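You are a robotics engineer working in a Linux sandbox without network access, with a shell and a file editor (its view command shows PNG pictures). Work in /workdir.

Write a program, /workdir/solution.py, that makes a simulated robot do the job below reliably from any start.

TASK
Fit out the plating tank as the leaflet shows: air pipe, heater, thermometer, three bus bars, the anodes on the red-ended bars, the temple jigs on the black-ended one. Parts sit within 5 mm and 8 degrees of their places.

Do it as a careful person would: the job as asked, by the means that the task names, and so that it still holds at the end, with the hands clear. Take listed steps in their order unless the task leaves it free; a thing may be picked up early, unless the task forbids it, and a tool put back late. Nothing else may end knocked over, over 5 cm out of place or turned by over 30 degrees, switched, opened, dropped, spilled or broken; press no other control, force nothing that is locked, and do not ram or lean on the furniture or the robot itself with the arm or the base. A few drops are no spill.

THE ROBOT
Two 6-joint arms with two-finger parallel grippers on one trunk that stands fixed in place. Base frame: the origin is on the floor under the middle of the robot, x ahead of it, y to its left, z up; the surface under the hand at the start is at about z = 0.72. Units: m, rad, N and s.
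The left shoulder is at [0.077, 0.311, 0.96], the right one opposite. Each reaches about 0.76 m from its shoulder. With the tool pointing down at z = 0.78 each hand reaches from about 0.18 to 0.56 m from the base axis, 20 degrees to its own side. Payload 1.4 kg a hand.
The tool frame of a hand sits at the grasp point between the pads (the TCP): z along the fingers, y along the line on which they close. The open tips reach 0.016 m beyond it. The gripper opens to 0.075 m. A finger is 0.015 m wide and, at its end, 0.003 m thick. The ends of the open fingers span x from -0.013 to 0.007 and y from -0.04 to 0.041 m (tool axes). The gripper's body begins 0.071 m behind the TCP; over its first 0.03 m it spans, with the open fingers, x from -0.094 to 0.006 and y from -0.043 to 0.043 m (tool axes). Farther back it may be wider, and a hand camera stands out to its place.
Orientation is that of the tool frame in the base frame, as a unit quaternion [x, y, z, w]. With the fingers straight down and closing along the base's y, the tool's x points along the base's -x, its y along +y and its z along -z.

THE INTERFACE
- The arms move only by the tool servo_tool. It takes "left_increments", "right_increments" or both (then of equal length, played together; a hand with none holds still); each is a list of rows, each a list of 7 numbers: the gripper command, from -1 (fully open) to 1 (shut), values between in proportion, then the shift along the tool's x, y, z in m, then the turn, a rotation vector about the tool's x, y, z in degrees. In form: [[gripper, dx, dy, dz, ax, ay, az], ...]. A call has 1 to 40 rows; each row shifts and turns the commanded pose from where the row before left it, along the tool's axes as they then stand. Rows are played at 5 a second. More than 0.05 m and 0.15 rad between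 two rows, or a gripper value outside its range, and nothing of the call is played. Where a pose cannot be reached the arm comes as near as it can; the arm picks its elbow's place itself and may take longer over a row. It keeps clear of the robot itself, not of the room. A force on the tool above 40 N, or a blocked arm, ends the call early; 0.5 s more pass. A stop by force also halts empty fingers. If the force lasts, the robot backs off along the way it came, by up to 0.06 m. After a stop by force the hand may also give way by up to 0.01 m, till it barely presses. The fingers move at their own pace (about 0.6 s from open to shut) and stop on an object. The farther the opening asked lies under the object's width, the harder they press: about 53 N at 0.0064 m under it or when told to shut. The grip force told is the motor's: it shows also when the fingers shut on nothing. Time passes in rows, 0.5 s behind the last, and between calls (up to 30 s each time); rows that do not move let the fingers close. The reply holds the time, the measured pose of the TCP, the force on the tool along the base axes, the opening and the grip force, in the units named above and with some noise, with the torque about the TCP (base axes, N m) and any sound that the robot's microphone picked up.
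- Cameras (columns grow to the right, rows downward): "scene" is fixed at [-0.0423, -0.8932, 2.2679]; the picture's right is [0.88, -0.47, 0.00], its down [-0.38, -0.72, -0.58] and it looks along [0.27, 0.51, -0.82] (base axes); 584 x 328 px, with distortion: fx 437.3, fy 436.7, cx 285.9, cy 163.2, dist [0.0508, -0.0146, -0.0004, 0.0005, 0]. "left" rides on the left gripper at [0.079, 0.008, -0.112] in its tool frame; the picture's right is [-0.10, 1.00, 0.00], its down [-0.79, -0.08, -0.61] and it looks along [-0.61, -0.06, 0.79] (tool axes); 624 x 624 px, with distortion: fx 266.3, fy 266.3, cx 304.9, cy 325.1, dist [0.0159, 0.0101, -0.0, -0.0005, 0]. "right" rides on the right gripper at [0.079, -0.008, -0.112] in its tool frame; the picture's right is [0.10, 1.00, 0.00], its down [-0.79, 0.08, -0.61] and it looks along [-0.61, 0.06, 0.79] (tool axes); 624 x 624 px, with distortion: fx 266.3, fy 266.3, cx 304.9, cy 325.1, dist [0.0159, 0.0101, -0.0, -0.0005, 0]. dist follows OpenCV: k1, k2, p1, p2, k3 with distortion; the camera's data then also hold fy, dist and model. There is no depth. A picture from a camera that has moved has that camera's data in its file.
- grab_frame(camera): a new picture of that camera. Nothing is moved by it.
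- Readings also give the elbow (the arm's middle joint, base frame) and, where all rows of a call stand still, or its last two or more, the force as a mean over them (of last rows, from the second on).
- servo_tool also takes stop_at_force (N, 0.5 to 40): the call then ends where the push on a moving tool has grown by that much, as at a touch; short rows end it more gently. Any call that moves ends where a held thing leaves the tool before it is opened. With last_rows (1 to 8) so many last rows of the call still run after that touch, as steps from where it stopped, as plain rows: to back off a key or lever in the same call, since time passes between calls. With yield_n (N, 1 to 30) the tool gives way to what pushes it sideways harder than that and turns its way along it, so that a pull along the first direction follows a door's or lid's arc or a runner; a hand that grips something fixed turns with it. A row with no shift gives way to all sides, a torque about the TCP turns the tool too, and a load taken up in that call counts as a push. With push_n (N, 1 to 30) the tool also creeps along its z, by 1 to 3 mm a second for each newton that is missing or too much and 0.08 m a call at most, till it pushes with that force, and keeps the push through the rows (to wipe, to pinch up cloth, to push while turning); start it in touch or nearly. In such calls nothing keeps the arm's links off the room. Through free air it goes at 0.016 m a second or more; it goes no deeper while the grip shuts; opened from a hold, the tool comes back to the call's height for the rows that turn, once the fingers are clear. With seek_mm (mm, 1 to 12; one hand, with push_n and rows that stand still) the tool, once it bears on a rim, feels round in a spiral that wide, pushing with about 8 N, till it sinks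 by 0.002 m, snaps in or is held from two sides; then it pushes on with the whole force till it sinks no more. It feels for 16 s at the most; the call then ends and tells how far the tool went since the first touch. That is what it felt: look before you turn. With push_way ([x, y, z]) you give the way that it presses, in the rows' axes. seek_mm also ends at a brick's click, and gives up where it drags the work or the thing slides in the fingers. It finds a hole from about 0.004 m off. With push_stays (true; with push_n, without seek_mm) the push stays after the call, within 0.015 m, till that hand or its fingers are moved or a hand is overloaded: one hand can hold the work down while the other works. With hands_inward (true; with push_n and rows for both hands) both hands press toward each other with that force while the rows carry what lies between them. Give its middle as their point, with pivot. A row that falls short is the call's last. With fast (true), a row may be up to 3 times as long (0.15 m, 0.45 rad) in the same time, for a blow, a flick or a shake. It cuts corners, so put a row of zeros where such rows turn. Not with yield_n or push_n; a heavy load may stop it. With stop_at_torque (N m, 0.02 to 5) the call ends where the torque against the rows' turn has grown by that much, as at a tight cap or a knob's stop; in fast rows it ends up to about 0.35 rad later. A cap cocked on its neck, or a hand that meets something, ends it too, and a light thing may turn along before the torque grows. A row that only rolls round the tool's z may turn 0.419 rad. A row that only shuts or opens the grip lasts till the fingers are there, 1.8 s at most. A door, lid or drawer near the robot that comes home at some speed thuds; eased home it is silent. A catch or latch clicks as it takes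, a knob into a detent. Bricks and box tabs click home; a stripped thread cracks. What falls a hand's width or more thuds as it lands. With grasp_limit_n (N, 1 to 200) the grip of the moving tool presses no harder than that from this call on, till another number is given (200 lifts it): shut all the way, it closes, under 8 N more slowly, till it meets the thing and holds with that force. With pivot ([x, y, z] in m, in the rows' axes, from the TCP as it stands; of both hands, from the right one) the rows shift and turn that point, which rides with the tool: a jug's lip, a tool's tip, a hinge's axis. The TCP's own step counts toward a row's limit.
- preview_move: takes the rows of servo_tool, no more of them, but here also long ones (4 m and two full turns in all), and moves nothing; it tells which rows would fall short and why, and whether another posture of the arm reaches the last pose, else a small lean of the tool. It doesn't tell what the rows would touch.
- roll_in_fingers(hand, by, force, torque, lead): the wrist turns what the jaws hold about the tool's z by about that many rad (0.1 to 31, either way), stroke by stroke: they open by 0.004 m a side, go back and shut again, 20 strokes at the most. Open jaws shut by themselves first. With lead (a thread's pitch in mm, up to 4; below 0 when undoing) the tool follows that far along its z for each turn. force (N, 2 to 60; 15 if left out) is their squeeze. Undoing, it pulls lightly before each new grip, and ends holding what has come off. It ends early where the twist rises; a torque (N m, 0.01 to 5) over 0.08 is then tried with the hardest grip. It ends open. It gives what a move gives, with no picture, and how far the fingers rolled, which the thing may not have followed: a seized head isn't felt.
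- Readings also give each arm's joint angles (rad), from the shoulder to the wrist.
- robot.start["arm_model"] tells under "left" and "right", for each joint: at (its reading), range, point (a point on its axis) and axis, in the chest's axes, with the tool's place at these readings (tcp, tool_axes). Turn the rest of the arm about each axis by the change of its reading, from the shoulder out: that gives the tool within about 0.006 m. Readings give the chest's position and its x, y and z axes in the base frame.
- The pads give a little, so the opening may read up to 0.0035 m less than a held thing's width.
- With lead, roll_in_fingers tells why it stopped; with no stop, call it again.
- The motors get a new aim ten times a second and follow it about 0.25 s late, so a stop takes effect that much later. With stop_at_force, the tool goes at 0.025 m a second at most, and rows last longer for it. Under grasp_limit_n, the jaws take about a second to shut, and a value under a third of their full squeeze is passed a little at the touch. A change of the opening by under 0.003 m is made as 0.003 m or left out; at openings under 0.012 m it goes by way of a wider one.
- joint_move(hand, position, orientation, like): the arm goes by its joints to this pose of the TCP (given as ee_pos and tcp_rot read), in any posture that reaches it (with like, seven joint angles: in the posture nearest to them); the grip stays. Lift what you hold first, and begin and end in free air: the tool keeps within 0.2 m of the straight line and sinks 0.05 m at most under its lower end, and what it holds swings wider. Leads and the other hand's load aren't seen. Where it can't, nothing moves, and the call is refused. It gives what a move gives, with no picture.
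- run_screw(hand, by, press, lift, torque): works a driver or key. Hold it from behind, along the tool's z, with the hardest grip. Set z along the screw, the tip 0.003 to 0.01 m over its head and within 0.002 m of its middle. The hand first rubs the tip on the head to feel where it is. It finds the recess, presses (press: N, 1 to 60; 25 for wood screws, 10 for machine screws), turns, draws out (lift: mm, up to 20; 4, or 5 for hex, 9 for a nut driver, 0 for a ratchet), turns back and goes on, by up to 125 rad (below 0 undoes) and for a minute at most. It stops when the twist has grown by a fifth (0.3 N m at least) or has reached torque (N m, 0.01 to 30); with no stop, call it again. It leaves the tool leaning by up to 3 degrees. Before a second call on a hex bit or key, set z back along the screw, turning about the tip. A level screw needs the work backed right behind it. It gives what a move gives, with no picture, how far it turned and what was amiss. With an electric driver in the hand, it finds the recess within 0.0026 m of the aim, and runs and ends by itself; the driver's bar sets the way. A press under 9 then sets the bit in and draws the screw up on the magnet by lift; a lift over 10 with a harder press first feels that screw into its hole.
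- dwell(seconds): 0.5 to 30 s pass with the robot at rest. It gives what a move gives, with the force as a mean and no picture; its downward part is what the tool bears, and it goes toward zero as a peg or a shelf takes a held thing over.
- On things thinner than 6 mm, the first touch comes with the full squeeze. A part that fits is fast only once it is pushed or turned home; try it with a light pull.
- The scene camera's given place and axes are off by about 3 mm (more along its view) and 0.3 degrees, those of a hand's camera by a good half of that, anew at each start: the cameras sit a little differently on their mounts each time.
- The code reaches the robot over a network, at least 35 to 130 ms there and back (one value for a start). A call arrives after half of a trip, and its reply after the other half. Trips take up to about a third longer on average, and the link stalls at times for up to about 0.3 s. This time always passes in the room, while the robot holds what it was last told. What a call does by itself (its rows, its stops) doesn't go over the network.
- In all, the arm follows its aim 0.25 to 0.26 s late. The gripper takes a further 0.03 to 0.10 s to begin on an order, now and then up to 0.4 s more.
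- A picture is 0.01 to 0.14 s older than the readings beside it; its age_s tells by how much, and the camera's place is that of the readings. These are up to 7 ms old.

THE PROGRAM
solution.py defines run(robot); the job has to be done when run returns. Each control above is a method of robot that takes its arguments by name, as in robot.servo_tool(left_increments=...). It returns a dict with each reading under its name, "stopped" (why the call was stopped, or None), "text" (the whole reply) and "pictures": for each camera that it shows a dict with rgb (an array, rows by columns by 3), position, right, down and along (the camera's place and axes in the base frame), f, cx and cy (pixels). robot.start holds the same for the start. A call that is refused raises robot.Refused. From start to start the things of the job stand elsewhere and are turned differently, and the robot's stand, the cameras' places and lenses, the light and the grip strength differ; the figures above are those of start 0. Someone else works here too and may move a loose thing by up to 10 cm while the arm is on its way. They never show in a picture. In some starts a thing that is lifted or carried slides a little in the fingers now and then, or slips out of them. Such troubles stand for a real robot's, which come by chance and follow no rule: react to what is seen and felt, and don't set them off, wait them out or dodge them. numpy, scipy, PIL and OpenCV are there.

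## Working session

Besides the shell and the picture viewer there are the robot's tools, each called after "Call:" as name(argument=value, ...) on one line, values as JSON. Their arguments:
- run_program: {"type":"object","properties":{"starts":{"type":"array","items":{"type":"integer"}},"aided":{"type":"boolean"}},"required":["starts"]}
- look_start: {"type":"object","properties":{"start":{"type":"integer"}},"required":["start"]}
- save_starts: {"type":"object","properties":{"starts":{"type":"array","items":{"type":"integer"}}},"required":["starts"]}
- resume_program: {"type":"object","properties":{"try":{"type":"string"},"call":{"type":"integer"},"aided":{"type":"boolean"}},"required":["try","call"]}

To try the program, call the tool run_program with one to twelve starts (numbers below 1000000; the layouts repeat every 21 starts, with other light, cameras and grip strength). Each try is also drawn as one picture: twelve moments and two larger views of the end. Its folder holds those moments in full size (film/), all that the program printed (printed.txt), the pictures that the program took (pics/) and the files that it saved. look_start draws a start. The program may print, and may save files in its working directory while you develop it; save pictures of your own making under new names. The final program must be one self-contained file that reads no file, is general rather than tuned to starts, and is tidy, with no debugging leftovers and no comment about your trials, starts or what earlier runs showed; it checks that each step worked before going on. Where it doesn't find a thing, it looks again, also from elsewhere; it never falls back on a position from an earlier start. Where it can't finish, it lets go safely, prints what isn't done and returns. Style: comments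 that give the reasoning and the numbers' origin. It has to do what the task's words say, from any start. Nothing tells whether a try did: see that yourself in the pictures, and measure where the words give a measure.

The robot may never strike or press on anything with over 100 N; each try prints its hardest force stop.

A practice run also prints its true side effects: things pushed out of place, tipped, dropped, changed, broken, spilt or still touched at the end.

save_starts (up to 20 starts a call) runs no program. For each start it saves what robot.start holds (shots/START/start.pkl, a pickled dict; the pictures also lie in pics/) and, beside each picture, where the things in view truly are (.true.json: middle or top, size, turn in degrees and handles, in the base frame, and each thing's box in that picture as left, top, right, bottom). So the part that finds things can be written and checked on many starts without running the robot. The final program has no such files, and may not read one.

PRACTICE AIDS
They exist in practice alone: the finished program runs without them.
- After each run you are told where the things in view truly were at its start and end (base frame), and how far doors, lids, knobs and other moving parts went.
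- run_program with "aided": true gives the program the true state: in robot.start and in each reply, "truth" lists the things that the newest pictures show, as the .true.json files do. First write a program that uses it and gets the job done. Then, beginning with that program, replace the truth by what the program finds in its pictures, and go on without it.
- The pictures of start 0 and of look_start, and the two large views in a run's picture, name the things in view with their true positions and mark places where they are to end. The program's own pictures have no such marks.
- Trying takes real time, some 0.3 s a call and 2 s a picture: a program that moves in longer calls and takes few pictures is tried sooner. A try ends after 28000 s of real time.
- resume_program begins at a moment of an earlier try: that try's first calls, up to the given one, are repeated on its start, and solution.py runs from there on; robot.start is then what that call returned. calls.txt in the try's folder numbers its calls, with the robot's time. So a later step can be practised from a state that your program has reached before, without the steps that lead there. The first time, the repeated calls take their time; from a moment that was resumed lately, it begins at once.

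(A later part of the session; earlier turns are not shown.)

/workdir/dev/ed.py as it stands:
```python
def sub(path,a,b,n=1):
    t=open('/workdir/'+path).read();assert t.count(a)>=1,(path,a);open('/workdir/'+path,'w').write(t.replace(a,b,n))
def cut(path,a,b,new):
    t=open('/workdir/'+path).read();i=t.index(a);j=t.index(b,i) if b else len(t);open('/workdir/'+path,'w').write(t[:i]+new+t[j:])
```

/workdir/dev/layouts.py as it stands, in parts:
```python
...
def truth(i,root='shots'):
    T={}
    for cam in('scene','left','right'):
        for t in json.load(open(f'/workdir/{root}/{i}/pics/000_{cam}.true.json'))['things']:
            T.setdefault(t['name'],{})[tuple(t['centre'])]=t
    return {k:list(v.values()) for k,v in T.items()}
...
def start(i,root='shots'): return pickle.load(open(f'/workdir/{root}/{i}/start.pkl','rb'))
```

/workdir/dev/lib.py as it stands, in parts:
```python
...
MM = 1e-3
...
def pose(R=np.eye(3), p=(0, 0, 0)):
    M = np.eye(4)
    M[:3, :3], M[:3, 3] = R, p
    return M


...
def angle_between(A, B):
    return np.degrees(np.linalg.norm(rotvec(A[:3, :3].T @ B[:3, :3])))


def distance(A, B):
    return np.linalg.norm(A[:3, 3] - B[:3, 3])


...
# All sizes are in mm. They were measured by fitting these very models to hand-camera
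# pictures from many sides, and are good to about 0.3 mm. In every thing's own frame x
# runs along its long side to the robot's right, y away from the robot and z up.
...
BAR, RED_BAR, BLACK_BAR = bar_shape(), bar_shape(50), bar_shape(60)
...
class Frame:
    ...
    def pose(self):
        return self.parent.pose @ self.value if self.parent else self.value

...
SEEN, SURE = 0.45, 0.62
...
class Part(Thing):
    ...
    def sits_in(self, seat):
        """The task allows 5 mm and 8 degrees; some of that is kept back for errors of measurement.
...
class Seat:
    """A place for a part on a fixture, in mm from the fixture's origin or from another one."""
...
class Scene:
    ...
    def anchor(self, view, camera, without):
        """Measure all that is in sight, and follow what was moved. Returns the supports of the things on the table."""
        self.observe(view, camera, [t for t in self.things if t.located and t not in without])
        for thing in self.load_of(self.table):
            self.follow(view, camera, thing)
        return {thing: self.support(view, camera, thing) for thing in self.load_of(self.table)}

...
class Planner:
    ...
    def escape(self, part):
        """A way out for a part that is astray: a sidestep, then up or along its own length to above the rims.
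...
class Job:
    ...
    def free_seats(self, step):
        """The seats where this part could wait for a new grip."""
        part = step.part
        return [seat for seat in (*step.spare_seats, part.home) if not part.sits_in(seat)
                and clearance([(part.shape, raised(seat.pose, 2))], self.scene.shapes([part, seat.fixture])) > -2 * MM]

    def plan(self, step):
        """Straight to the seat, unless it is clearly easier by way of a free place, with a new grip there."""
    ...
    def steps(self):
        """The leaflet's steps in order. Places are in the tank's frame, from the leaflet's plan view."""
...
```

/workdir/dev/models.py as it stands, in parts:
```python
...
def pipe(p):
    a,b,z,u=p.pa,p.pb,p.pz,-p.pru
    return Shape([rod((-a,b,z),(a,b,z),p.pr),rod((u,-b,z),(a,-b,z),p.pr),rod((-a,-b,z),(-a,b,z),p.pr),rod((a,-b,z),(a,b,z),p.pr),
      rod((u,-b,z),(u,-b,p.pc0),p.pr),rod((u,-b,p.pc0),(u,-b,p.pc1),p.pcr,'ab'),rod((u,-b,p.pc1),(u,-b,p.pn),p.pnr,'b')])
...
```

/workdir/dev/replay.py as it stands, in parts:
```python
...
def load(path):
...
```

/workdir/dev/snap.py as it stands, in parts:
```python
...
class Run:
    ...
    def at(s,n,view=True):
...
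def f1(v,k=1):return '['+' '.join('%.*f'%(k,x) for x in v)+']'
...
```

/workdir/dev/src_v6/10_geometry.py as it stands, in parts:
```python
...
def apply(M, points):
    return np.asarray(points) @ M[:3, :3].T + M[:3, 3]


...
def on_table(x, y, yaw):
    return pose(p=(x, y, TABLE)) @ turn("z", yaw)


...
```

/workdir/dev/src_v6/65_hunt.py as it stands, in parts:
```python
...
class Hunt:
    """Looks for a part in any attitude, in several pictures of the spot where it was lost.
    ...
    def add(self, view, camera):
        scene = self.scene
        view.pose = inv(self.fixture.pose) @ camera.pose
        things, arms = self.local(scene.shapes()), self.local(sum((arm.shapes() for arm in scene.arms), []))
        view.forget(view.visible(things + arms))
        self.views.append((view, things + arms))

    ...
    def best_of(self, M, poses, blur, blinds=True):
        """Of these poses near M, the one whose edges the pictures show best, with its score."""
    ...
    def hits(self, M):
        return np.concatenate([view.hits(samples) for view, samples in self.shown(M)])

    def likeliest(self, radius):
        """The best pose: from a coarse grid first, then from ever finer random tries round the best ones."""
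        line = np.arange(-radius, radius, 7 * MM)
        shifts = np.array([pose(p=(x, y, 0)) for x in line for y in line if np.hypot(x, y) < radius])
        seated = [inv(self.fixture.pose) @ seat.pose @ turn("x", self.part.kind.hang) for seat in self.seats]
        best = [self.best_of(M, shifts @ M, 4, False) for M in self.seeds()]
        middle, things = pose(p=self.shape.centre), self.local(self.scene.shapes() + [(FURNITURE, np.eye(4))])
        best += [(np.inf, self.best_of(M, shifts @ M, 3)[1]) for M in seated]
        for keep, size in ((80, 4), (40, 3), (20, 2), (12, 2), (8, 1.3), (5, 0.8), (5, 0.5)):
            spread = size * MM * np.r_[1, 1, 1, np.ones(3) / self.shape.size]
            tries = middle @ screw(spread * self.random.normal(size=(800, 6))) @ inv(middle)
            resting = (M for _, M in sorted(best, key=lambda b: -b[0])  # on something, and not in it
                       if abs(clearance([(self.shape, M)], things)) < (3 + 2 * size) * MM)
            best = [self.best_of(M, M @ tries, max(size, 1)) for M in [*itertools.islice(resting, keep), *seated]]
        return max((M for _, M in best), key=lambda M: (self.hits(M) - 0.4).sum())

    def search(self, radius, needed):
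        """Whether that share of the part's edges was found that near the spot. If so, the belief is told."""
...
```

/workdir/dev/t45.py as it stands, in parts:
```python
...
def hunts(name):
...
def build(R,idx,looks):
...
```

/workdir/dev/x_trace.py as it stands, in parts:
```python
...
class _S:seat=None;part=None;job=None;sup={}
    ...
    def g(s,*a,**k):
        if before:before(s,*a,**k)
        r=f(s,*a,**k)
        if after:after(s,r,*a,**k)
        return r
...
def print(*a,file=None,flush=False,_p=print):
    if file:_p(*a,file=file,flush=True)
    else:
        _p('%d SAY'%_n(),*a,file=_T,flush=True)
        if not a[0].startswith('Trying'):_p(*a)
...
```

```bash
cd /workdir; for r in runs/030_*; do echo "== $r"; grep -E "DROP|FOUND|GONE|SAY Try|PICK bus|PUT bus" $r/trace.txt | sed 's/SAY Trying again: the/>/; s/bus bar //' | awk '{k=$0; sub(/^[0-9]+ /,"",k); if(k ~ /no hand reaches/ || (k ~ /^FOUND/ && nh)){nh=1; c++; next} if(c){print "   (no hand x" c ")"; c=0} nh=0; print}' | cut -c1-130 | head -48; done
```

```text
== runs/030_start42
277 PICK right az 180 tilt 31 lean 16 w 5.8 skew 0
308 PUT tank u 0 v 48 lean 16
308 DROP n308 row 0/38 from[2 -3 43]
311 > has fallen out of the hand.
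336 FOUND [-24.0 97.0 16.9][-107.5 -1.6 0.1]
   (no hand x4)
362 PICK right az 180 tilt 20 lean 0 w 5.8 skew 0
369 > has been moved.
372 PICK right az 180 tilt 30 lean 0 w 5.8 skew 0
375 > has been moved.
375 PICK left az 0 tilt 40 lean 0 w 5.8 skew 0
402 > fingers did not close on the bus bar.
   (no hand x4)
436 PICK right az 180 tilt 25 lean 20 w 5.8 skew 0
453 SAY Trying again: something is in the fingers' way.
470 PICK right az -0 tilt 10 lean 0 w 5.8 skew 0
499 PUT bar rest u 0 v 30 lean 0
499 DROP n499 row 2/7 to[3 4 42]
502 > has fallen out of the hand.
536 FOUND [2.7 3.5 -0.8][-34.1 0.4 0.4]
537 PICK right az 90 tilt 50 lean 0 w 15.5 skew 0
560 > fingers did not close on the bus bar.
578 PICK right az 109 tilt 52 lean 0 w 15.5 skew 0
581 > has been moved.
581 GONE far red bar: the would not go into its place
581 PICK right az 180 tilt 31 lean 6 w 5.8 skew 0
614 PUT tank u 0 v 0 lean 6
614 DROP n614 row 1/40 from[2 -5 44]
618 > has fallen out of the hand.
642 FOUND [3.2 9.2 -5.9][0.8 -0.5 0.1]
643 PICK left az 0 tilt 20 lean 0 w 5.8 skew 0
659 > has been moved.
   (no hand x2)
699 PICK right az 107 tilt 61 lean -2 w 16.2 skew 0
748 PUT tank u 0 v 0 lean -2
748 DROP n748 row 0/37 from[4 3 124]
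751 > has fallen out of the hand.
775 FOUND [5.2 5.0 -0.0][-6.7 -0.3 -0.0]
776 PICK right az 180 tilt 25 lean 8 w 5.8 skew 6
810 PUT tank u 0 v 0 lean 8
810 DROP n810 row 2/40 from[6 -10 43]
814 > has fallen out of the hand.
837 FOUND [-13.8 144.2 17.9][-106.6 -2.3 2.3]
   (no hand x6)
875 PICK right az 180 tilt 30 lean 6 w 5.8 skew 0
882 > has been moved.
   (no hand x4)
910 PICK right az 180 tilt 10 lean 0 w 5.8 skew 0
== runs/030_start45
308 PICK right az 180 tilt 25 lean 20 w 5.8 skew 6
337 PUT tank u 0 v 48 lean 20
337 DROP n337 row 2/38 from[1 -9 45]
340 > has fallen out of the hand.
364 FOUND [26.1 99.9 16.2][9.3 -143.1 -98.9]
   (no hand x8)
414 PICK left az 0 tilt 30 lean 30 w 5.8 skew 0
419 > has been moved.
419 PICK left az 0 tilt 30 lean 30 w 5.8 skew 0
436 > has been moved.
443 PICK left az 0 tilt 30 lean 30 w 5.8 skew 0
446 > has been moved.
446 PICK left az 90 tilt 50 lean 16 w 15.5 skew 0
451 > has been moved.
451 PICK left az 0 tilt 40 lean 14 w 5.8 skew 0
455 > has been moved.
455 PICK left az 90 tilt 50 lean 16 w 15.5 skew 0
459 > has been moved.
   (no hand x1)
459 GONE far red bar: the would not go into its place
463 PICK right az 180 tilt 31 lean 6 w 5.8 skew 0
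495 PUT tank u 0 v 0 lean 6
495 DROP n495 row 0/40 from[1 -4 43]
499 > has fallen out of the hand.
522 FOUND [0.0 7.3 -3.2][-1.7 0.7 -0.2]
523 PICK left az 0 tilt 25 lean 0 w 5.8 skew 0
539 > has been moved.
   (no hand x1)
580 GONE black bar: the bar rest is not to be seen
603 GONE near red bar: the bar rest is not to be seen
== runs/030_start49
279 PICK right az 180 tilt 28 lean 28 w 5.8 skew 0
307 PUT tank u 0 v 48 lean 28
307 DROP n307 row 0/38 from[3 -1 42]
310 > has fallen out of the hand.
334 FOUND [1.0 0.3 -0.3][0.6 -0.0 0.4]
335 PICK right az 180 tilt 31 lean 28 w 5.8 skew 0
365 PUT tank u 0 v 48 lean 28
365 DROP n365 row 2/37 from[3 -1 42]
368 > has fallen out of the hand.
379 FOUND [2.0 0.4 0.9][1.1 -0.3 0.6]
380 PICK right az 180 tilt 25 lean 30 w 5.8 skew 0
410 PUT tank u 0 v 48 lean 30
410 DROP n410 row 0/35 from[4 -1 42]
413 > has fallen out of the hand.
437 FOUND [2.9 0.1 -0.5][0.1 -0.1 -0.0]
438 PICK right az 180 tilt 25 lean 30 w 5.8 skew 0
467 PUT tank u 0 v 48 lean 30
544 PICK right az 180 tilt 31 lean 16 w 5.8 skew 0
577 PUT tank u 0 v 0 lean 16
577 DROP n577 row 2/40 from[3 -3 43]
581 > has fallen out of the hand.
606 FOUND [0.2 0.7 0.0][0.0 0.0 -0.1]
607 PICK right az 180 tilt 28 lean 18 w 5.8 skew 0
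640 PUT tank u 0 v 0 lean 18
640 DROP n640 row 1/40 from[3 -2 43]
644 > has fallen out of the hand.
668 FOUND [-15.1 92.5 19.0][-2.5 103.2 -146.8]
669 PICK right az 180 tilt 10 lean 0 w 5.8 skew 180
677 > has been moved.
680 PICK right az 180 tilt 20 lean 20 w 5.8 skew 180
696 > has been moved.
703 PICK right az 180 tilt 30 lean 0 w 5.8 skew 180
706 > has been moved.
   (no hand x4)
730 PICK right az 180 tilt 20 lean 0 w 5.8 skew 0
737 > has been moved.
   (no hand x2)
753 PICK right az 180 tilt 37 lean 14 w 5.8 skew 0
782 PUT tank u 0 v 0 lean 14
782 DROP n782 row 0/40 from[6 -0 41]
786 > has fallen out of the hand.
810 FOUND [5.5 1.0 -0.1][-0.9 -0.5 0.2]
811 PICK right az 180 tilt 25 lean 18 w 5.8 skew 0
841 PUT tank u 0 v 0 lean 18
888 PICK right az 180 tilt 25 lean 8 w 5.8 skew 0
921 PUT tank u 0 v -48 lean 8
921 DROP n921 row 0/38 from[2 1 44]
924 > has fallen out of the hand.
== runs/030_start52
273 PICK right az 180 tilt 28 lean 18 w 5.8 skew 0
303 PUT tank u 0 v 48 lean 18
303 DROP n303 row 0/40 from[2 -3 45]
306 > has fallen out of the hand.
329 FOUND [1.4 9.4 3.0][-0.2 1.1 0.0]
330 PICK right az 180 tilt 30 lean 18 w 5.8 skew 0
352 > has slid in the fingers.
367 PUT tank u 0 v 48 lean 20
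367 DROP n367 row 0/27 from[1 -1 134]
370 > has fallen out of the hand.
395 FOUND [-7.5 72.9 15.8][5.8 -144.2 -104.9]
   (no hand x2)
409 PICK right az 180 tilt 30 lean 18 w 5.8 skew 0
442 PUT tank u 0 v 48 lean 18
442 DROP n442 row 2/40 from[4 -4 44]
445 > has fallen out of the hand.
468 FOUND [-4.2 73.1 16.0][-106.7 -4.9 3.7]
   (no hand x2)
482 PICK right az 180 tilt 0 lean 0 w 5.8 skew 180
486 > has been moved.
   (no hand x2)
499 PICK right az -0 tilt 10 lean 0 w 5.8 skew 180
503 > has been moved.
   (no hand x2)
516 PICK right az 180 tilt 25 lean 0 w 5.8 skew 0
532 SAY Trying again: something is in the fingers' way.
549 PICK right az 180 tilt 28 lean 20 w 5.8 skew 0
568 > has been moved.
586 GONE far red bar: the would not go into its place
586 PICK right az 180 tilt 28 lean 8 w 5.8 skew 0
615 PUT tank u 0 v 0 lean 8
615 DROP n615 row 0/40 from[2 -3 44]
619 > has fallen out of the hand.
642 FOUND [-78.1 -0.3 1.6][-3.9 -2.0 -0.3]
643 PICK right az 180 tilt 30 lean 8 w 5.8 skew 0
692 PUT tank u 0 v 0 lean 8
692 DROP n692 row 1/36 from[3 5 124]
695 > has fallen out of the hand.
719 FOUND [-30.8 117.8 17.0][70.1 1.5 3.9]
720 PICK right az 180 tilt 20 lean 2 w 5.8 skew 0
725 > has been moved.
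725 PICK right az 180 tilt 20 lean 2 w 5.8 skew 0
728 > is not where it was.
750 GONE black bar: the is not to be seen
750 PICK right az 180 tilt 25 lean 0 w 5.8 skew 0
771 > fingers did not close on the bus bar.
788 PICK right az 180 tilt 30 lean 0 w 5.8 skew 0
791 > has been moved.
== runs/030_start57
273 PICK right az 180 tilt 31 lean 16 w 5.8 skew 0
306 PUT tank u 0 v 48 lean 16
306 DROP n306 row 0/37 from[3 -2 44]
309 > has fallen out of the hand.
333 FOUND [1.8 9.2 3.7][0.9 1.7 -0.1]
334 PICK left az 0 tilt 30 lean 0 w 5.8 skew 0
370 PUT bar rest u 0 v 30 lean 0
370 DROP n370 row 1/13 to[2 14 40]
373 > has fallen out of the hand.
406 FOUND [-0.8 37.8 -15.0][-0.3 -131.1 123.0]
   (no hand x19)
613 GONE far red bar: the would not go into its place
616 PICK right az 180 tilt 31 lean 6 w 5.8 skew 0
646 PUT tank u 0 v 0 lean 6
646 DROP n646 row 0/40 from[1 -1 45]
650 > has fallen out of the hand.
673 FOUND [0.9 0.4 -1.4][-2.5 0.4 0.2]
674 PICK right az 180 tilt 37 lean 4 w 5.8 skew 0
704 PUT tank u 0 v 0 lean 4
704 DROP n704 row 1/40 from[3 -2 44]
708 > has fallen out of the hand.
731 FOUND [1.2 -0.1 -1.1][-0.3 -0.0 0.1]
732 PICK right az 180 tilt 34 lean 4 w 5.8 skew 0
761 PUT tank u 0 v 0 lean 4
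761 DROP n761 row 2/40 from[3 -2 45]
765 > has fallen out of the hand.
788 FOUND [4.3 13.2 2.0][-0.4 -2.2 2.7]
   (no hand x4)
842 PICK left az 90 tilt 70 lean -10 w 16.5 skew 0
894 PUT tank u 0 v 0 lean -10
948 > is held up on its way in.
948 PUT tank u 0 v 0 lean -20
996 > is held up on its way in.
996 PUT tank u 0 v 0 lean -22
1040 > is held up on its way in.
1040 PUT tank u 0 v 0 lean -24
1088 > is held up on its way in.
1088 PUT tank u 0 v 0 lean -24
1130 > is held up on its way in.
1130 PUT tank u 0 v 0 lean -24
1176 > is held up on its way in.
1176 PUT tank u 0 v 0 lean -24
1222 GONE black bar: the would not go into its place
1222 PICK right az 180 tilt 25 lean 0 w 5.8 skew 0
1255 PUT tank u 0 v -48 lean 0
1255 DROP n1255 row 1/37 from[1 0 45]
1258 > has fallen out of the hand.
1281 FOUND [0.0 71.9 -14.2][-0.8 -130.1 123.6]
== runs/030_start97
313 PICK right az 180 tilt 31 lean 14 w 5.8 skew 0
342 PUT tank u 0 v 48 lean 14
342 DROP n342 row 2/35 from[3 -0 45]
345 > has fallen out of the hand.
368 FOUND [0.3 -0.7 -0.4][-0.7 -0.1 0.1]
369 PICK right az 180 tilt 31 lean 14 w 5.8 skew 0
402 PUT tank u 0 v 48 lean 14
402 DROP n402 row 0/40 from[2 -4 43]
406 > has fallen out of the hand.
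430 FOUND [-22.5 98.6 16.8][-107.4 -2.3 1.1]
   (no hand x2)
444 PICK right az 180 tilt 30 lean 0 w 5.8 skew 0
451 > has been moved.
454 PICK right az 180 tilt 30 lean 14 w 5.8 skew 0
477 > fingers did not close on the bus bar.
488 PICK left az 0 tilt 30 lean 0 w 5.8 skew 0
506 > has been moved.
513 PICK right az 180 tilt 30 lean 14 w 5.8 skew 0
517 > has been moved.
517 PICK left az 0 tilt 50 lean 0 w 5.8 skew 0
521 > is not where it was.
531 FOUND [5.5 99.2 18.3][3.0 -146.7 -102.1]
   (no hand x4)
555 PICK right az 180 tilt 20 lean 0 w 5.8 skew 180
562 > has been moved.
565 PICK right az 180 tilt 20 lean 18 w 5.8 skew 180
568 > has been moved.
568 GONE far red bar: the would not go into its place
568 PICK right az 180 tilt 28 lean 4 w 5.8 skew 0
596 PUT tank u 0 v 0 lean 4
596 DROP n596 row 0/40 from[2 -1 43]
600 > has fallen out of the hand.
623 FOUND [1.8 -0.2 -0.4][-1.5 0.1 0.5]
624 PICK right az 180 tilt 34 lean 2 w 5.8 skew 0
657 PUT tank u 0 v 0 lean 2
657 DROP n657 row 0/40 from[5 -3 43]
661 > has fallen out of the hand.
685 FOUND [3.5 0.6 -0.7][-1.7 0.0 0.1]
686 PICK right az 180 tilt 31 lean 2 w 5.8 skew 0
717 PUT tank u 0 v 0 lean 2
717 DROP n717 row 0/40 from[5 0 44]
721 > has fallen out of the hand.
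745 FOUND [3.9 -0.6 -0.3][-3.0 -0.0 0.2]
746 PICK right az 180 tilt 34 lean 2 w 5.8 skew 0
775 PUT tank u 0 v 0 lean 2
822 PICK right az 180 tilt 25 lean 0 w 5.8 skew 0
851 PUT tank u 0 v -48 lean 0
851 DROP n851 row 2/33 from[2 -0 44]
```

```bash
cd /workdir && grep -H "FELL" runs/030_*/trace.txt | sed 's/runs.030_start//; s/.trace.txt//; s/bus bar//' | cut -c1-150; cat dev/t45.py; cat src/30_vision.py
```

```text
42:337 FELL  n308 row 0/38 from[2 -3 43] -> [2 5 -0] yaw 0 tilt 65 z 0.740 found err [-290 -19 -115] tilt 107
42:537 FELL  n499 row 2/7 to[3 4 42] -> [2 5 -0] yaw 0 tilt 40 z 0.740 found err [1 1 1] tilt 34
42:643 FELL  n614 row 1/40 from[2 -5 44] -> [1 3 -0] yaw 0 tilt 64 z 0.740 found err [-6 1 6] tilt 1
42:776 FELL  n748 row 0/37 from[4 3 124] -> [4 4 -0] yaw 0 tilt 24 z 0.740 found err [-2 2 -0] tilt 7
42:838 FELL  n810 row 2/40 from[6 -10 43] -> [5 5 1] yaw 0 tilt 90 z 0.741 found err [-344 -15 -115] tilt 107
42:976 FELL  n949 row 1/37 from[4 -3 45] -> [2 5 -0] yaw 0 tilt 64 z 0.740 found err [-315 -15 -115] tilt 106
45:365 FELL  n337 row 2/38 from[1 -9 45] -> [-1 3 1] yaw 0 tilt 90 z 0.741 found err [-271 34 -113] tilt 111
45:523 FELL  n495 row 0/40 from[1 -4 43] -> [-0 4 -0] yaw 0 tilt 39 z 0.740 found err [-4 0 3] tilt 2
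49:335 FELL  n307 row 0/38 from[3 -1 42] -> [1 -0 -0] yaw 0 tilt 0 z 0.740 found err [-0 0 0] tilt 1
49:380 FELL  n365 row 2/37 from[3 -1 42] -> [2 -0 -0] yaw 0 tilt 0 z 0.740 found err [-0 0 -1] tilt 1
49:438 FELL  n410 row 0/35 from[4 -1 42] -> [3 0 -0] yaw 0 tilt 0 z 0.740 found err [0 -0 0] tilt 0
49:607 FELL  n577 row 2/40 from[3 -3 43] -> [0 1 -0] yaw 0 tilt 0 z 0.740 found err [0 -1 -0] tilt 0
49:669 FELL  n640 row 1/40 from[3 -2 43] -> [3 0 -0] yaw 0 tilt 0 z 0.740 found err [-332 13 -116] tilt 70
49:811 FELL  n782 row 0/40 from[6 -0 41] -> [6 0 -0] yaw 0 tilt 0 z 0.740 found err [-0 -0 -0] tilt 1
49:949 FELL  n921 row 0/38 from[2 1 44] -> [1 2 -0] yaw 0 tilt 0 z 0.740 found err [-0 0 0] tilt 1
49:1007 FELL  n979 row 2/39 from[2 0 43] -> [6 3 -0] yaw 0 tilt 38 z 0.740 found err [-5 1 -6] tilt 4
49:1065 FELL  n1037 row 2/37 from[6 6 42] -> [6 -3 -0] yaw 0 tilt 59 z 0.740 found err [-1 0 0] tilt 61
52:330 FELL  n303 row 0/40 from[2 -3 45] -> [1 6 -0] yaw 0 tilt 40 z 0.740 found err [-5 1 -3] tilt 1
52:396 FELL  n367 row 0/27 from[1 -1 134] -> [3 5 0] yaw 0 tilt 62 z 0.740 found err [-286 27 -114] tilt 108
52:469 FELL  n442 row 2/40 from[4 -4 44] -> [4 4 0] yaw 0 tilt 64 z 0.740 found err [-286 30 -114] tilt 107
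52:643 FELL  n615 row 0/40 from[2 -3 44] -> [1 0 3] yaw 0 tilt 2 z 0.743 found err [2 -0 1] tilt 4
52:720 FELL  n692 row 1/36 from[3 5 124] -> [4 12 3] yaw -1 tilt 50 z 0.743 found err [-347 5 -112] tilt 70
57:334 FELL  n306 row 0/37 from[3 -2 44] -> [1 5 -0] yaw 0 tilt 42 z 0.740 found err [-5 1 -4] tilt 2
57:407 FELL  n370 row 1/13 to[2 14 40] -> [-2 37 -14] yaw 0 tilt 90 z 0.726 found err [-0 1 1] tilt 94
57:674 FELL  n646 row 0/40 from[1 -1 45] -> [-1 1 -0] yaw 0 tilt 0 z 0.740 found err [1 1 1] tilt 3
57:732 FELL  n704 row 1/40 from[3 -2 44] -> [0 1 -0] yaw 0 tilt 0 z 0.740 found err [1 1 1] tilt 0
57:789 FELL  n761 row 2/40 from[3 -2 45] -> [2 9 4] yaw 2 tilt 39 z 0.744 found err [-4 2 2] tilt 2
57:1282 FELL  n1255 row 1/37 from[1 0 45] -> [-3 -2 -0] yaw 0 tilt 0 z 0.740 found err [-72 6 14] tilt 93
97:369 FELL  n342 row 2/35 from[3 -0 45] -> [-1 -0 -0] yaw 0 tilt 0 z 0.740 found err [1 0 0] tilt 1
97:431 FELL  n402 row 0/40 from[2 -4 43] -> [0 4 -0] yaw 0 tilt 68 z 0.740 found err [-280 19 -115] tilt 107
97:624 FELL  n596 row 0/40 from[2 -1 43] -> [1 0 -0] yaw 0 tilt 0 z 0.740 found err [1 1 0] tilt 1
97:686 FELL  n657 row 0/40 from[5 -3 43] -> [3 1 -0] yaw 0 tilt 0 z 0.740 found err [1 1 1] tilt 2
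97:746 FELL  n717 row 0/40 from[5 0 44] -> [3 -0 -0] yaw 0 tilt 0 z 0.740 found err [0 1 0] tilt 3
97:880 FELL  n851 row 2/33 from[2 -0 44] -> [2 2 -0] yaw 0 tilt 0 z 0.740 found err [-33 2 0] tilt 59
# offline hunts: python3 dev/t45.py RUN [n...]
import sys,time,re;sys.path.insert(0,'/workdir/dev')
from snap import *
def hunts(name):
    L=open('/workdir/runs/%s/trace.txt'%name).read().split('\n');out=[]
    for i,l in enumerate(L):
        m=re.match(r'(\d+) HUNT (\d+)',l)
        if m:
            looks=[];fell=''
            for k in L[i+1:]:
                if re.match(r'\d+ (FOUND|FELL|GONE|SAY|PICK|HUNT|END)',k):
                    fell=next((x for x in L[L.index(k,i):][:2] if ' FELL ' in x),'');break
                q=re.match(r'\s+(\d+) LOOK',k)
                if q:looks.append(int(q[1]))
            out.append((int(m[1]),int(m[2]),looks,fell))
    return out
def build(R,idx,looks):
    hunt=None;T=[]
    for n in looks:
        j,arm=R.at(n);part=j.belief.frames[idx]
        if j.scene.pipe.home is None:j.scene.pipe.home=Seat(j.scene.table,0,0,0,on_table(.1,-.4,-90))
        step=[s for s in j.steps() if s.part is part][0]
        if hunt is None:hunt=Hunt(j.scene,part,[step.seat,*j.free_seats(step)])
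        j.scene.anchor(j.view,arm.camera,(None,None));hunt.add(j.view,arm.camera);T+=R.truth(n)
    known=[apply(t.pose,t.shape.centre) for t in j.scene.things if t.located and t.name==part.name and t is not part]
    T=[t for t in T if part.name in t['name'] and 'stand' not in t['name'] and 'holder' not in t['name'] and all(np.linalg.norm(k-t['centre'])>.008 for k in known)]
    return j,step,hunt,T
def picture(hunt,M,path='/workdir/v/a.png'):
    ims=[]
    for view,others in hunt.views:
        s=2;im=cv2.resize((255*(view.rgb[...,::-1]/255)**.6).astype(np.uint8),None,fx=s,fy=s,interpolation=cv2.INTER_CUBIC)
        smp=view.visible([(hunt.shape,M)],others)
        if len(smp):
            _,xy,n=view.outline(smp)
            for p,h in zip(xy,view.hits(smp)):cv2.circle(im,tuple(np.round(((p+.5)*s-.5)*16).astype(int)),14,(0,255,0) if h>.4 else (0,0,255),-1,cv2.LINE_AA,4)
        c=(view.project(apply(M,[hunt.shape.centre]))[0]*s).astype(int).clip(220,1248-220)
        ims.append(np.ascontiguousarray(im[c[1]-220:c[1]+220,c[0]-220:c[0]+220][::-1,::-1]))
    sheet(path,ims,3)
if __name__=='__main__':
  for name in sys.argv[1].split(','):
    R=Run(name);only=list(map(int,sys.argv[2:]))
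    for n,idx,looks,fell in hunts(name):
        if only and n not in only or not looks or not(only or fell):continue
        j,step,hunt,T=build(R,idx,looks);t0=time.time();M=hunt.likeliest(.1);h=hunt.hits(M);part=step.part
        W=hunt.fixture.pose@M;c=apply(W,part.shape.centre-[0,0,.003*(part.name in('heater','thermometer'))])
        t=min(T,key=lambda t:np.linalg.norm(c-t['centre'])) if T else None
        txt='%s %d %s views %d: sup %.2f/%d %.0fs at %s tilt %.0f'%(name,n,part.name,len(looks),h.mean(),len(h),time.time()-t0,f1(M[:3,3]/MM,0),np.degrees(np.arccos(M[2,2].clip(-1,1))))
        if t:txt+=' | err %s true tilt %d'%(f1((t['centre']-c)/MM,0),t['tilt'])
        hunt.likeliest=lambda r:M
        if h.mean()>SEEN and hunt.search(.1,SEEN) and not part.sits_in(step.seat):
            t0=time.time()
            try:
                p=j.plan(step);z=p.grip[:3,2];txt+=' | PLAN %s%s az %.0f tilt %.0f off %s c %.1f%s'%('astray ' if part.astray else '',p.arm.side[0],np.degrees(np.arctan2(z[1],z[0])),np.degrees(np.arccos(-z[2])),f1((p.grip[:3,3]-part.kind.point)/MM,0),p.cost,'' if p.seat is step.seat else ' via')
            except Trouble:txt+=' | NO PLAN'+('' if j.planner.escape(part)[1] else ' (caught)')
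            txt+=' %.0fs'%(time.time()-t0)
        print(txt,flush=True)
        if only:picture(hunt,M)
# --------------------------------------------------------------------- vision

BINS = 12  # edge directions, 15 degrees apart


def camera_pose(picture):
    axes = np.array([picture["right"], picture["down"], picture["along"]], float).T
    return pose(Rotation.from_matrix(axes).as_matrix(), picture["position"])


class View:
    """One undistorted picture with its edge points and the pose of its camera."""

    def __init__(self, picture):
        rgb = picture["rgb"]
        self.height, self.width = rgb.shape[:2]
        self.f = np.array([picture["f"], picture.get("fy", picture["f"])])
        self.c = np.array([picture["cx"], picture["cy"]])
        K = np.array([[self.f[0], 0, self.c[0]], [0, self.f[1], self.c[1]], [0, 0, 1]])
        mx, my = cv2.initUndistortRectifyMap(K, np.array(picture.get("dist", np.zeros(5)), float),
                                             None, K, (self.width, self.height), cv2.CV_32FC1)
        self.rgb = cv2.remap(rgb.astype(np.float32), mx, my, cv2.INTER_CUBIC,
                             borderMode=cv2.BORDER_REPLICATE).clip(1, 255)
        self.usable = (mx > 3) & (my > 3) & (mx < self.width - 4) & (my < self.height - 4)
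        self.pose = camera_pose(picture)
        self._find_edges()
        self._gaps, self._maps = None, {}

    def _find_edges(self):
        # The square root evens out the contrast of dark and bright things. Colour is
        # grainier than brightness, so it is smoothed more and counts for less.
        root = np.sqrt(self.rgb)
        grey = root @ np.float32([0.3, 0.55, 0.15])
        layers = [(grey, 0.8), (0.7 * (root[..., 0] - root[..., 1]), 1.1),
                  (0.5 * (root[..., 2] - grey), 1.1)]
        xx = yy = xy = 0
        for layer, sigma in layers:
            layer = cv2.GaussianBlur(layer, (0, 0), sigma)
            gx, gy = cv2.Scharr(layer, -1, 1, 0) / 32, cv2.Scharr(layer, -1, 0, 1) / 32
            xx, yy, xy = xx + gx * gx, yy + gy * gy, xy + gx * gy
        power = np.sqrt((xx + yy + np.hypot(xx - yy, 2 * xy)) / 2)
        angle = np.arctan2(2 * cv2.blur(xy, (3, 3)), cv2.blur(xx - yy, (3, 3))) / 2
        nx, ny = np.cos(angle), np.sin(angle)
        x, y = np.meshgrid(np.arange(self.width, dtype=np.float32), np.arange(self.height, dtype=np.float32))
        ahead, behind = (cv2.remap(power, x + s * nx, y + s * ny, cv2.INTER_CUBIC) for s in (1, -1))
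        floor = max(2.8 * np.median(power), 0.05)  # most pixels show grain alone
        peak = (power > ahead) & (power >= behind) & (power > floor) & self.usable
        off = 0.5 * (behind - ahead)[peak] / (behind + ahead - 2 * power)[peak]
        self.edge_xy = np.c_[x[peak] + off * nx[peak], y[peak] + off * ny[peak]]
        self.edge_angle = angle[peak]
        self.edge_weight = np.minimum(power[peak] / (3 * floor), 1)
        self.tree = cKDTree(self._key(self.edge_xy, self.edge_angle))

    @staticmethod
    def _key(xy, angle):
        """Place and direction as one point, so that 15 degrees count as 2.5 pixels."""
        return np.c_[xy, 5 * np.cos(2 * angle), 5 * np.sin(2 * angle)]

    def match(self, xy, normal, within):
        """For each model point: way to the nearest like edge along the normal, and its weight."""
        angle = np.arctan2(normal[:, 1], normal[:, 0])
        gap, i = self.tree.query(self._key(xy, angle), distance_upper_bound=within + 3)
        i = np.where(np.isfinite(gap), i, 0)
        good = np.isfinite(gap) & (np.cos(2 * (self.edge_angle[i] - angle)) > 0.72)
        return ((self.edge_xy[i] - xy) * normal).sum(1), good * self.edge_weight[i]

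    def forget(self, samples):
        """Disregard from now on the edges that these samples account for."""
        _, xy, normal = self.outline(samples)
        for near in self.tree.query_ball_point(self._key(xy, np.arctan2(normal[:, 1], normal[:, 0])), 2.5):
            self.edge_weight[near] = 0
        self._gaps, self._maps = None, {}

    def response(self, sigma):
        """Per direction, how near an edge is, less the local mean so that clutter earns nothing."""
        if self._gaps is None:
            x, y = np.round(self.edge_xy).astype(int).T
            self._gaps = []
            for k in range(BINS):
                near = (np.cos(2 * (self.edge_angle - k * np.pi / BINS)) > 0.88) & (self.edge_weight > 0.45)
                free = np.ones((self.height, self.width), np.uint8)
                free[y[near], x[near]] = 0
                self._gaps.append(np.minimum(cv2.distanceTransform(free, cv2.DIST_L2, 3), 99))
        if sigma not in self._maps:
            maps = [np.exp(np.float32(-0.5 / sigma ** 2) * gap * gap) for gap in self._gaps]
            self._maps[sigma] = np.array([(m - cv2.blur(m, (41, 41))) * self.usable for m in maps])
        return self._maps[sigma]

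    def pixels(self, camera_points):
        return camera_points[..., :2] / np.maximum(camera_points[..., 2:], 1e-3) * self.f + self.c

    def project(self, points):
        return self.pixels(apply(inv(self.pose), points))

    def inside(self, xy):
        x, y = np.round(xy.clip(-1, 9999)).astype(int).T
        within = (x >= 0) & (y >= 0) & (x < self.width) & (y < self.height)
        return within & self.usable[y * within, x * within]

    def outline(self, samples):
        """Camera-frame points, their pixels and their normals, for samples (point, tangent, radius)."""
        to_camera = inv(self.pose)
        p, t = apply(to_camera, samples[:, :3]), samples[:, 3:6] @ to_camera[:3, :3].T
        p = p + samples[:, 6:7] * unit(np.cross(t, p))
        along = t[:, :2] * p[:, 2:] - p[:, :2] * t[:, 2:]
        return p, self.pixels(p), unit(along[:, ::-1] * [-1, 1])

    def visible(self, things, others=()):
        """The edge samples of the things (shape, pose) that this view shows, in the room's frame."""
        samples = np.vstack([moved(shape.samples, M) for shape, M in things])
        p, xy, _ = self.outline(samples)
        tangent = samples[:, 3:6] @ self.pose[:3, :3]
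        slant = np.linalg.norm(np.cross(tangent, unit(p)), axis=1)
        # Samples crowd together on far or foreshortened edges: keep one per 2 pixels or so.
        spacing = 2.5 * MM * slant * self.f[0] / np.maximum(p[:, 2], 1e-3)
        keep = (p[:, 2] > 0.02) & self.inside(xy) & (np.arange(len(p)) * 0.618 % 1 < spacing / 2)
        samples, points = samples[keep], apply(self.pose, p[keep])
        keep = ~self.hidden(points, things) & ~self.hidden(points, others, 0.5 * MM)
        return samples[keep]

    def hidden(self, points, things, grow=-0.25 * MM):
        hidden = np.zeros(len(points), bool)
        eye = self.pose[:3, 3]
        ways = unit(points - eye)
        for shape, M in things:
            centre = apply(M, shape.centre) - eye
            ahead = np.maximum(ways @ centre, 0)
            near = ~hidden & (centre @ centre - ahead ** 2 < shape.size ** 2)
            if near.any():
                hidden[near] = shape.hides(apply(inv(M), eye), apply(inv(M), points[near]), grow)
        return hidden

    def hits(self, samples):
        """For each sample, how surely an edge lies within about a pixel of it: 0 to 1."""
        _, xy, normal = self.outline(samples)
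        gap, weight = self.match(xy, normal, 1.5)
        return np.exp(-0.5 * (gap / 0.8) ** 2) * (weight > 0)

    def slopes(self, samples, frame):
        """Pixels and normals of the samples, and their gain along the normal per small motion of frame."""
        p, xy, normal = self.outline(samples)
        to_frame = inv(frame) @ self.pose
        pull = np.c_[normal * self.f, -(normal * (xy - self.c)).sum(1)] / p[:, 2:] @ to_frame[:3, :3].T
        return xy, normal, np.c_[pull, np.cross(apply(to_frame, p), pull)]

    def fit(self, groups, frames, spread, x, scale):
        """Move each frame so that its group of samples lies on edges.

        spread is the covariance of all the motions beforehand, x a guess at them that is good
        to scale pixels. Returns the motions, their covariance, and the moved groups."""
        prior, local = np.linalg.inv(spread), [moved(samples, inv(M)) for samples, M in zip(groups, frames)]
        for scale in [s for s in (6, 3, 1.5) if s < 2 * scale] + [0.7]:
            for _ in range(5):
                poses = frames @ screw(x.reshape(-1, 6))
                groups = [moved(samples, M) for samples, M in zip(local, poses)]
                xy, normal, J = zip(*map(self.slopes, groups, poses))
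                (gap, weight), J = self.match(np.vstack(xy), np.vstack(normal), 2.5 * scale), block_diag(*J)
                # Neighbouring samples share their errors, so each counts for a fifth.
                weight = 0.2 * weight / (1 + (gap / scale) ** 2) ** 2 / scale ** 2
                information = J.T * weight @ J + prior
                step = np.linalg.solve(information, J.T @ (weight * gap) - prior @ x)
                x = x + step
                if np.abs(J @ step).max() < 0.1 * scale:
                    break
        return x, np.linalg.inv(information), groups

    def guesses(self, samples, frame, spread, count, budget=6000, within=np.inf):
        """The likeliest motions of frame as (score, motion, pixels to which it is good).

        They come from a grid over 2.5 standard deviations, laid out along the motions
        that show most in the picture and as fine as the budget allows. within says to
        how many pixels the frame's place in the picture is known already."""
        J, root = self.slopes(samples, frame)[2], np.linalg.cholesky(spread)
        axes = root @ np.linalg.eigh(root.T @ J.T @ J @ root)[1]
        # A motion may show in a few edges alone, such as the ends of a bar: go by those.
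        gains, step = 0.6 * np.percentile(np.abs(J @ axes), 96, axis=0) + 1e-9, 2.0
        ranges = 1 / np.hypot(1 / gains, 1 / within)
        if ranges.max() < 1.2:
            return [(0.0, np.zeros(6), 1.5)]
        while np.prod(2 * (2.5 * ranges // step) + 1) > 2 * budget:
            step *= 1.4
        grid = np.stack(np.meshgrid(*[np.arange(-n, n + 1) for n in 2.5 * ranges // step]), -1).reshape(-1, 6)
        grid = grid[np.linalg.norm(grid * step / ranges, axis=1) < 2.7]
        motions = grid * step / gains @ axes.T
        scores = self.scores(moved(samples, inv(frame)), frame @ screw(motions), self.response(0.6 * step))
        return [(scores[i], motions[i], 0.7 * step) for i in best_apart(scores, grid, 2.5, count)]

    def fine_guesses(self, samples, frame, spread, within):
        """The same, with a finer grid round each coarse guess."""
        result = []
        for score, x, scale in self.guesses(samples, frame, spread, 4, within=within):
            if scale > 2:
                there = frame @ screw(x)
                score, more, scale = self.guesses(moved(samples, there @ inv(frame)), there, spread, 1,
                                                  3000, 0.8 * scale)[0]
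                x = x + more
            result.append((x, scale))
        return result

    def scores(self, samples, poses, maps):
        """For many poses at once, how well a thing's samples meet edges."""
        samples = samples[::len(samples) // 200 + 1]
        p = self.outline(moved(samples, poses[len(poses) // 2]))[0]
        p = apply(inv(poses[len(poses) // 2]) @ self.pose, p)
        ends = np.vstack([p, p + MM * samples[:, 3:6]])
        ends = np.c_[ends, np.ones(len(ends))].T.astype(np.float32)
        lens = np.array([[self.f[0], 0, self.c[0]], [0, self.f[1], self.c[1]], [0, 0, 1]]) @ inv(self.pose)[:3]
        result, n = [], len(p)
        for batch in np.array_split((lens @ poses).astype(np.float32), len(poses) // 500 + 1):
            x, y, z = (batch.reshape(-1, 4) @ ends).reshape(len(batch), 3, -1).transpose(1, 0, 2)
            x, y = x / z.clip(1e-3), y / z.clip(1e-3)
            k = np.rint(np.arctan2(x[:, n:] - x[:, :n], y[:, :n] - y[:, n:]) * (BINS / np.pi)).astype(int) % BINS
            x, y = (np.rint(a[:, :n].clip(0, size - 1)).astype(int) for a, size in ((x, self.width), (y, self.height)))
            result.append(maps[k, y, x].mean(1))
        return np.concatenate(result)

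    def colours(self, points, others=()):
        """The colours at those of the points that can be seen."""
        xy = self.project(points)
        x, y = np.round(xy[self.inside(xy) & ~self.hidden(points, others)]).astype(int).T
        return self.rgb[y, x]


def moved(samples, M):
    return np.c_[apply(M, samples[:, :3]), samples[:, 3:6] @ M[:3, :3].T, samples[:, 6]]


def best_apart(scores, grid, gap, count):
    """Indices of the best scores whose grid points lie at least gap apart."""
    scores, chosen = scores.copy(), []
    while len(chosen) < count and np.isfinite(scores.max()):
        chosen.append(int(scores.argmax()))
        scores[np.linalg.norm(grid - grid[chosen[-1]], axis=1) < gap] = -np.inf
    return chosen
```

```bash
cd /workdir && sed -n 95,224p src/10_geometry.py; cat > dev/t63.py <<'E'
# caches the hunts of a run: python3 dev/t63.py RUN...
import sys;sys.path.insert(0,'/workdir/dev')
from t45 import *
import os,gc
os.makedirs('/workdir/hunts',exist_ok=True)
for name in sys.argv[1:]:
    R=Run(name)
    for n,idx,looks,fell in hunts(name):
        if not looks or not fell:continue
        rec=[];T=[]
        for k in looks:
            j,arm=R.at(k);part=j.belief.frames[idx]
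            if j.scene.pipe.home is None:j.scene.pipe.home=Seat(j.scene.table,0,0,0,on_table(.1,-.4,-90))
            j.scene.anchor(j.view,arm.camera,(None,None));T+=R.truth(k)
            F=j.belief.frames;ix=lambda f:None if f is None else F.index(f)
            rec.append((R.calls[k-1][2]['pictures'][arm.side],dict(n=k,side=arm.side,cov=j.belief.cov,frames=[(ix(f.parent),f.value,getattr(f,'lost',None)) for f in F],
              bars=[(b.shape is RED_BAR)+2*(b.shape is BLACK_BAR) for b in j.scene.bars],arms=[(x.links.q,x.opening,ix(x.held)) for x in j.arms])))
        known=[apply(t.pose,t.shape.centre) for t in j.scene.things if t.located and t.name==part.name and t is not part]
        T=[t for t in T if part.name in t['name'] and 'stand' not in t['name'] and 'holder' not in t['name'] and all(np.linalg.norm(k-t['centre'])>.0035 for k in known)]
        pickle.dump(dict(start={k:v for k,v in R.start.items() if k!='pictures'}|{'pictures':{s:{k:v for k,v in p.items() if k!='rgb'} for s,p in R.start['pictures'].items()}},idx=idx,rec=rec,T=T,fell=fell),open('/workdir/hunts/%s_%04d.pkl'%(name,n),'wb'))
    del R;gc.collect()
E
(OMP_NUM_THREADS=1 python3 dev/t63.py 030_start42 030_start45 030_start49 & OMP_NUM_THREADS=1 python3 dev/t63.py 030_start52 030_start57 030_start97; wait); ls hunts | wc -l; du -sh hunts
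```

```text
# --------------------------------------------------------------------- shapes

class Solid:
    """The convex hull of some points (mm), with sample points along its edges.

    A sample is (point, tangent, radius, two face normals). Its radius is zero on a
    crease; on a cylinder it is the signed way from the axis out to the outline."""

    def __init__(self, points, creases=True):
        self.corners = np.array(points, float) * MM
        planes = ConvexHull(self.corners).equations
        first = [i for i, p in enumerate(planes) if (planes[:i, :3] @ p[:3] < 1 - 1e-7).all()]
        self.planes = planes[first]
        self.samples = []
        if creases:
            on = np.abs(self.corners @ self.planes[:, :3].T + self.planes[:, 3]) < 1e-7
            for i, j in itertools.combinations(range(len(on)), 2):
                faces = self.planes[on[i] & on[j], :3]
                if len(faces) == 2:
                    self.samples += line(points[i], points[j], 0, *faces)


def line(a, b, radius=0, n1=(0, 0, 0), n2=(0, 0, 0), step=2.5):
    a, b = np.array(a, float), np.array(b, float)
    count = max(1, int(np.linalg.norm(b - a) / step + 0.37))
    return [np.r_[(a + (b - a) * (k + 0.5) / count) * MM, unit(b - a), radius * MM, n1, n2]
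            for k in range(count)]


def spokes(axis, count):
    e1 = unit(np.cross(axis, np.eye(3)[np.argmin(np.abs(axis) + [0, 0.01, 0.02])]))
    t = np.arange(count)[:, None] * 2 * np.pi / count
    return np.cos(t) * e1 + np.sin(t) * np.cross(axis, e1)


def circle(centre, radius, axis=(0, 0, 1)):
    return [np.r_[(np.array(centre) + radius * e) * MM, np.cross(axis, e), np.zeros(7)]
            for e in spokes(np.array(axis, float), max(10, int(2.6 * radius + 0.37)))]


def ball(centre, radius):
    """Outline samples of a sphere: from any side, some of them make up its lower half."""
    return [np.r_[np.array(centre) * MM, unit(e + [0, 0, rise]), radius * MM, np.zeros(6)]
            for rise in (-0.8, 0, 0.8) for e in spokes(np.array([0, 0, 1.0]), 6)]


def box(x, y, z, creases=True):
    return Solid(list(itertools.product(x, y, z)), creases)


def prism(x, outline, creases=True):
    """An outline in (y, z), drawn out from x[0] to x[1]."""
    return Solid([(a, y, z) for a in x for y, z in outline], creases)


def rod(a, b, radius, rims=""):
    a, b = np.array(a, float), np.array(b, float)
    axis = unit(b - a)
    solid = Solid([end + radius * e for end in (a, b) for e in spokes(axis, 10)], False)
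    solid.samples = line(a, b, radius) + line(a, b, -radius)
    if "a" in rims:
        solid.samples += circle(a, radius, -axis)
    if "b" in rims:
        solid.samples += circle(b, radius, axis)
    return solid


class Shape:
    """A union of solids, plus marks (edge samples that belong to no solid), less upright holes (x, y, radius)."""

    def __init__(self, solids, marks=(), holes=()):
        self.solids, self.holes = solids, np.array(holes) * MM
        self.planes = np.tile([0, 0, 1.0, -1e3], (len(solids), 12, 1))
        for row, solid in zip(self.planes, solids):
            row[:len(solid.planes)] = solid.planes
        self.centres = np.array([s.corners.mean(0) for s in solids])
        self.radii = np.array([np.linalg.norm(s.corners - c, axis=1).max()
                               for s, c in zip(solids, self.centres)])
        self.corners = np.vstack([s.corners for s in solids])
        samples = np.array([x for s in solids for x in s.samples] + list(marks)).reshape(-1, 13)
        # A seam between two flush solids is no edge. Of the four quadrants round
        # a true edge, one (convex) or three (concave) are filled.
        p, n1, n2 = samples[:, :3], samples[:, 7:10], samples[:, 10:]
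        a, b = unit(n1 - n2), unit(n1 + n2)
        side1 = unit(n1 - n2 * (n1 * n2).sum(1, keepdims=True)) - 0.3 * n2
        side2 = unit(n2 - n1 * (n1 * n2).sum(1, keepdims=True)) - 0.3 * n1
        filled = sum((self.depth(p + 0.2 * MM * d) < 0).astype(int) for d in (side1, side2, b))
        self.samples = samples[(filled % 2 == 0) | ~a.any(1), :7]
        self.probes = np.vstack([samples[::2, [0, 1, 2, 6]], np.c_[self.corners, 0 * self.corners[:, 0]]])
        self.low, self.high = self.corners.min(0), self.corners.max(0)
        self.centre, self.size = (self.low + self.high) / 2, np.linalg.norm(self.high - self.low) / 2

    def depth(self, points):
        """A lower bound of each point's distance from the shape; below zero inside."""
        planes = self.planes.transpose(1, 0, 2).reshape(-1, 4)
        d = planes[:, :3] @ points.T + planes[:, 3:]
        d = d.reshape(12, len(self.solids), len(points)).max(0).min(0)
        for x, y, radius in self.holes:
            d = np.maximum(d, radius - np.hypot(points[:, 0] - x, points[:, 1] - y))
        return d

    def hides(self, eye, points, grow=-0.25 * MM):
        """Which of the points this shape hides from the eye (all in its own frame)."""
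        rays, to = points - eye, self.centres - eye
        t = np.clip(rays @ to.T / (rays * rays).sum(1, keepdims=True), 0, 1)
        miss = (to * to).sum(1) - 2 * t * (rays @ to.T) + t * t * (rays * rays).sum(1, keepdims=True)
        i, s = np.nonzero(miss < (self.radii + abs(grow)) ** 2)
        slope = np.einsum("nfk,nk->nf", self.planes[s, :, :3], rays[i])
        t = -(self.planes[..., :3] @ eye + self.planes[..., 3] - grow)[s] / np.where(slope == 0, 1e-12, slope)
        enter = np.where(slope < 0, t, 0).max(1)
        leave = np.where(slope >= 0, t, 1).min(1)
        hidden = np.zeros(len(points), bool)
        hidden[i[np.maximum(enter, 0) < np.minimum(leave, 1)]] = True
        return hidden


def clearance(these, those, enough=20 * MM):
    """The narrowest gap between two lists of (shape, pose), counted up to enough."""
    least = enough
    for (a, A), (b, B) in itertools.product(these, those):
        if np.linalg.norm(apply(A, a.centre) - apply(B, b.centre)) > a.size + b.size + least:
            continue
        for probe, solid, M in ((a, b, inv(B) @ A), (b, a, inv(A) @ B)):
            points, radius = apply(M, probe.probes[:, :3]), np.abs(probe.probes[:, 3])
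            near = np.maximum(solid.low - points, points - solid.high).max(1) < least + radius
            if near.any():
                least = min(least, (solid.depth(points[near]) - radius[near]).min())
    return least
34
159M	hunts
```

```bash
cd /workdir && cat > dev/t64.py <<'E'
# benchmark on cached hunts: python3 dev/t64.py PATTERN [k/n] [plan]
import sys,glob,time;sys.path.insert(0,'/workdir/dev')
from snap import *
import t45
class C(Run):
    def __init__(s,path):
        d=pickle.load(open(path,'rb'));s.d=d;s.start=d['start'];s.job=Job(s);s.snaps={r['n']:r for _,r in d['rec']};s.pics={r['n']:p for p,r in d['rec']}
    def picture(s,n):p=s.pics[n];return dict(p,rgb=cv2.imdecode(p['rgb'],1))
    def hunt(s):
        h=None
        for n in s.snaps:
            j,arm=s.at(n);part=j.belief.frames[s.d['idx']]
            if j.scene.pipe.home is None:j.scene.pipe.home=Seat(j.scene.table,0,0,0,on_table(.1,-.4,-90))
            step=[x for x in j.steps() if x.part is part][0]
            if h is None:h=Hunt(j.scene,part,[step.seat,*j.free_seats(step)])
            h.add(j.view,arm.camera)
        return j,step,h
def describe(j,p,step):
    try:
        pl=j.plan(step);g=pl.grip
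        return 'PLAN %s%s th%d L%d S%d c%.0f %s'%('astray ' if p.astray else '',pl.arm.side[0],round(np.degrees(np.arcsin(min(1,abs(g[2,1]))))),pl.lean,angle_between(pl.skew,np.eye(4))+.5,pl.cost,'' if pl.seat is step.seat else 'via')
    except Trouble:return 'NO PLAN'+('' if j.planner.escape(p)[1] else ' (caught)')
if __name__=='__main__':
    files=sorted(f for pat in sys.argv[1].split(',') for f in glob.glob('/workdir/hunts/*%s*'%pat))
    if len(sys.argv)>2 and '/' in sys.argv[2]:k,n=map(int,sys.argv[2].split('/'));files=files[k::n]
    for f in files:
        c=C(f);j,step,h=c.hunt();p=step.part;t0=time.time()
        M=h.likeliest(.1);hits=h.hits(M);W=h.fixture.pose@M;cen=apply(W,p.shape.centre-[0,0,.003*(p.name in('heater','thermometer'))])
        T=c.d['T'];t=min(T,key=lambda t:np.linalg.norm(cen-t['centre'])) if T else None
        tilt=np.degrees(np.arccos(M[2,2].clip(-1,1)));txt='%s %s v%d sup %.2f/%d %.0fs tilt %.0f'%(f[15:-4].replace('_start','_'),p.name[:7],len(h.views),hits.mean(),len(hits),time.time()-t0,tilt)
        if t:
            e=(t['centre']-cen)/MM;bad=np.linalg.norm(e)>5 or min(abs(tilt-t['tilt']),abs(180-tilt-t['tilt']))>12
            txt+=' true %d err %s %s'%(t['tilt'],f1(e,0),'BAD' if bad else 'ok')
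        h.likeliest=lambda r:M
        if 'plan' in sys.argv and h.search(.1,SEEN) and not p.sits_in(step.seat):txt+=' '+describe(j,p,step)
        print(txt,flush=True)
        if 'pic' in sys.argv:t45.picture(h,M)
E
cat > dev/b64.sh <<'E'
bash /workdir/dev/build.sh; cd /workdir; export OMP_NUM_THREADS=1
python3 dev/t64.py $1 0/2 $2 > /tmp/a.txt 2>&1 & python3 dev/t64.py $1 1/2 $2 > /tmp/b.txt 2>&1; wait; sort /tmp/a.txt /tmp/b.txt
E
python3 - <<'E'
import sys;sys.path.insert(0,'dev')
from ed import *
H='src/65_hunt.py'
sub(H,'''        best += [(np.inf, self.best_of(M, shifts @ M, 3)[1]) for M in seated]
''','''        best += [(np.inf, self.best_of(M, shifts @ M, 3)[1]) for M in seated if distance(M, self.last) < 2 * radius]
        levers = np.sqrt(self.shape.size ** 2 - (self.shape.high - self.shape.centre) ** 2)  # about each of its axes
''')
sub(H,'np.r_[1, 1, 1, np.ones(3) / self.shape.size]','np.r_[1, 1, 1, 1 / levers]')
E
time bash dev/b64.sh 030
```

```text
Still running in the background as job /tmp/bash_jobs.1000/6f63f10d3535 (pid 11715).
```

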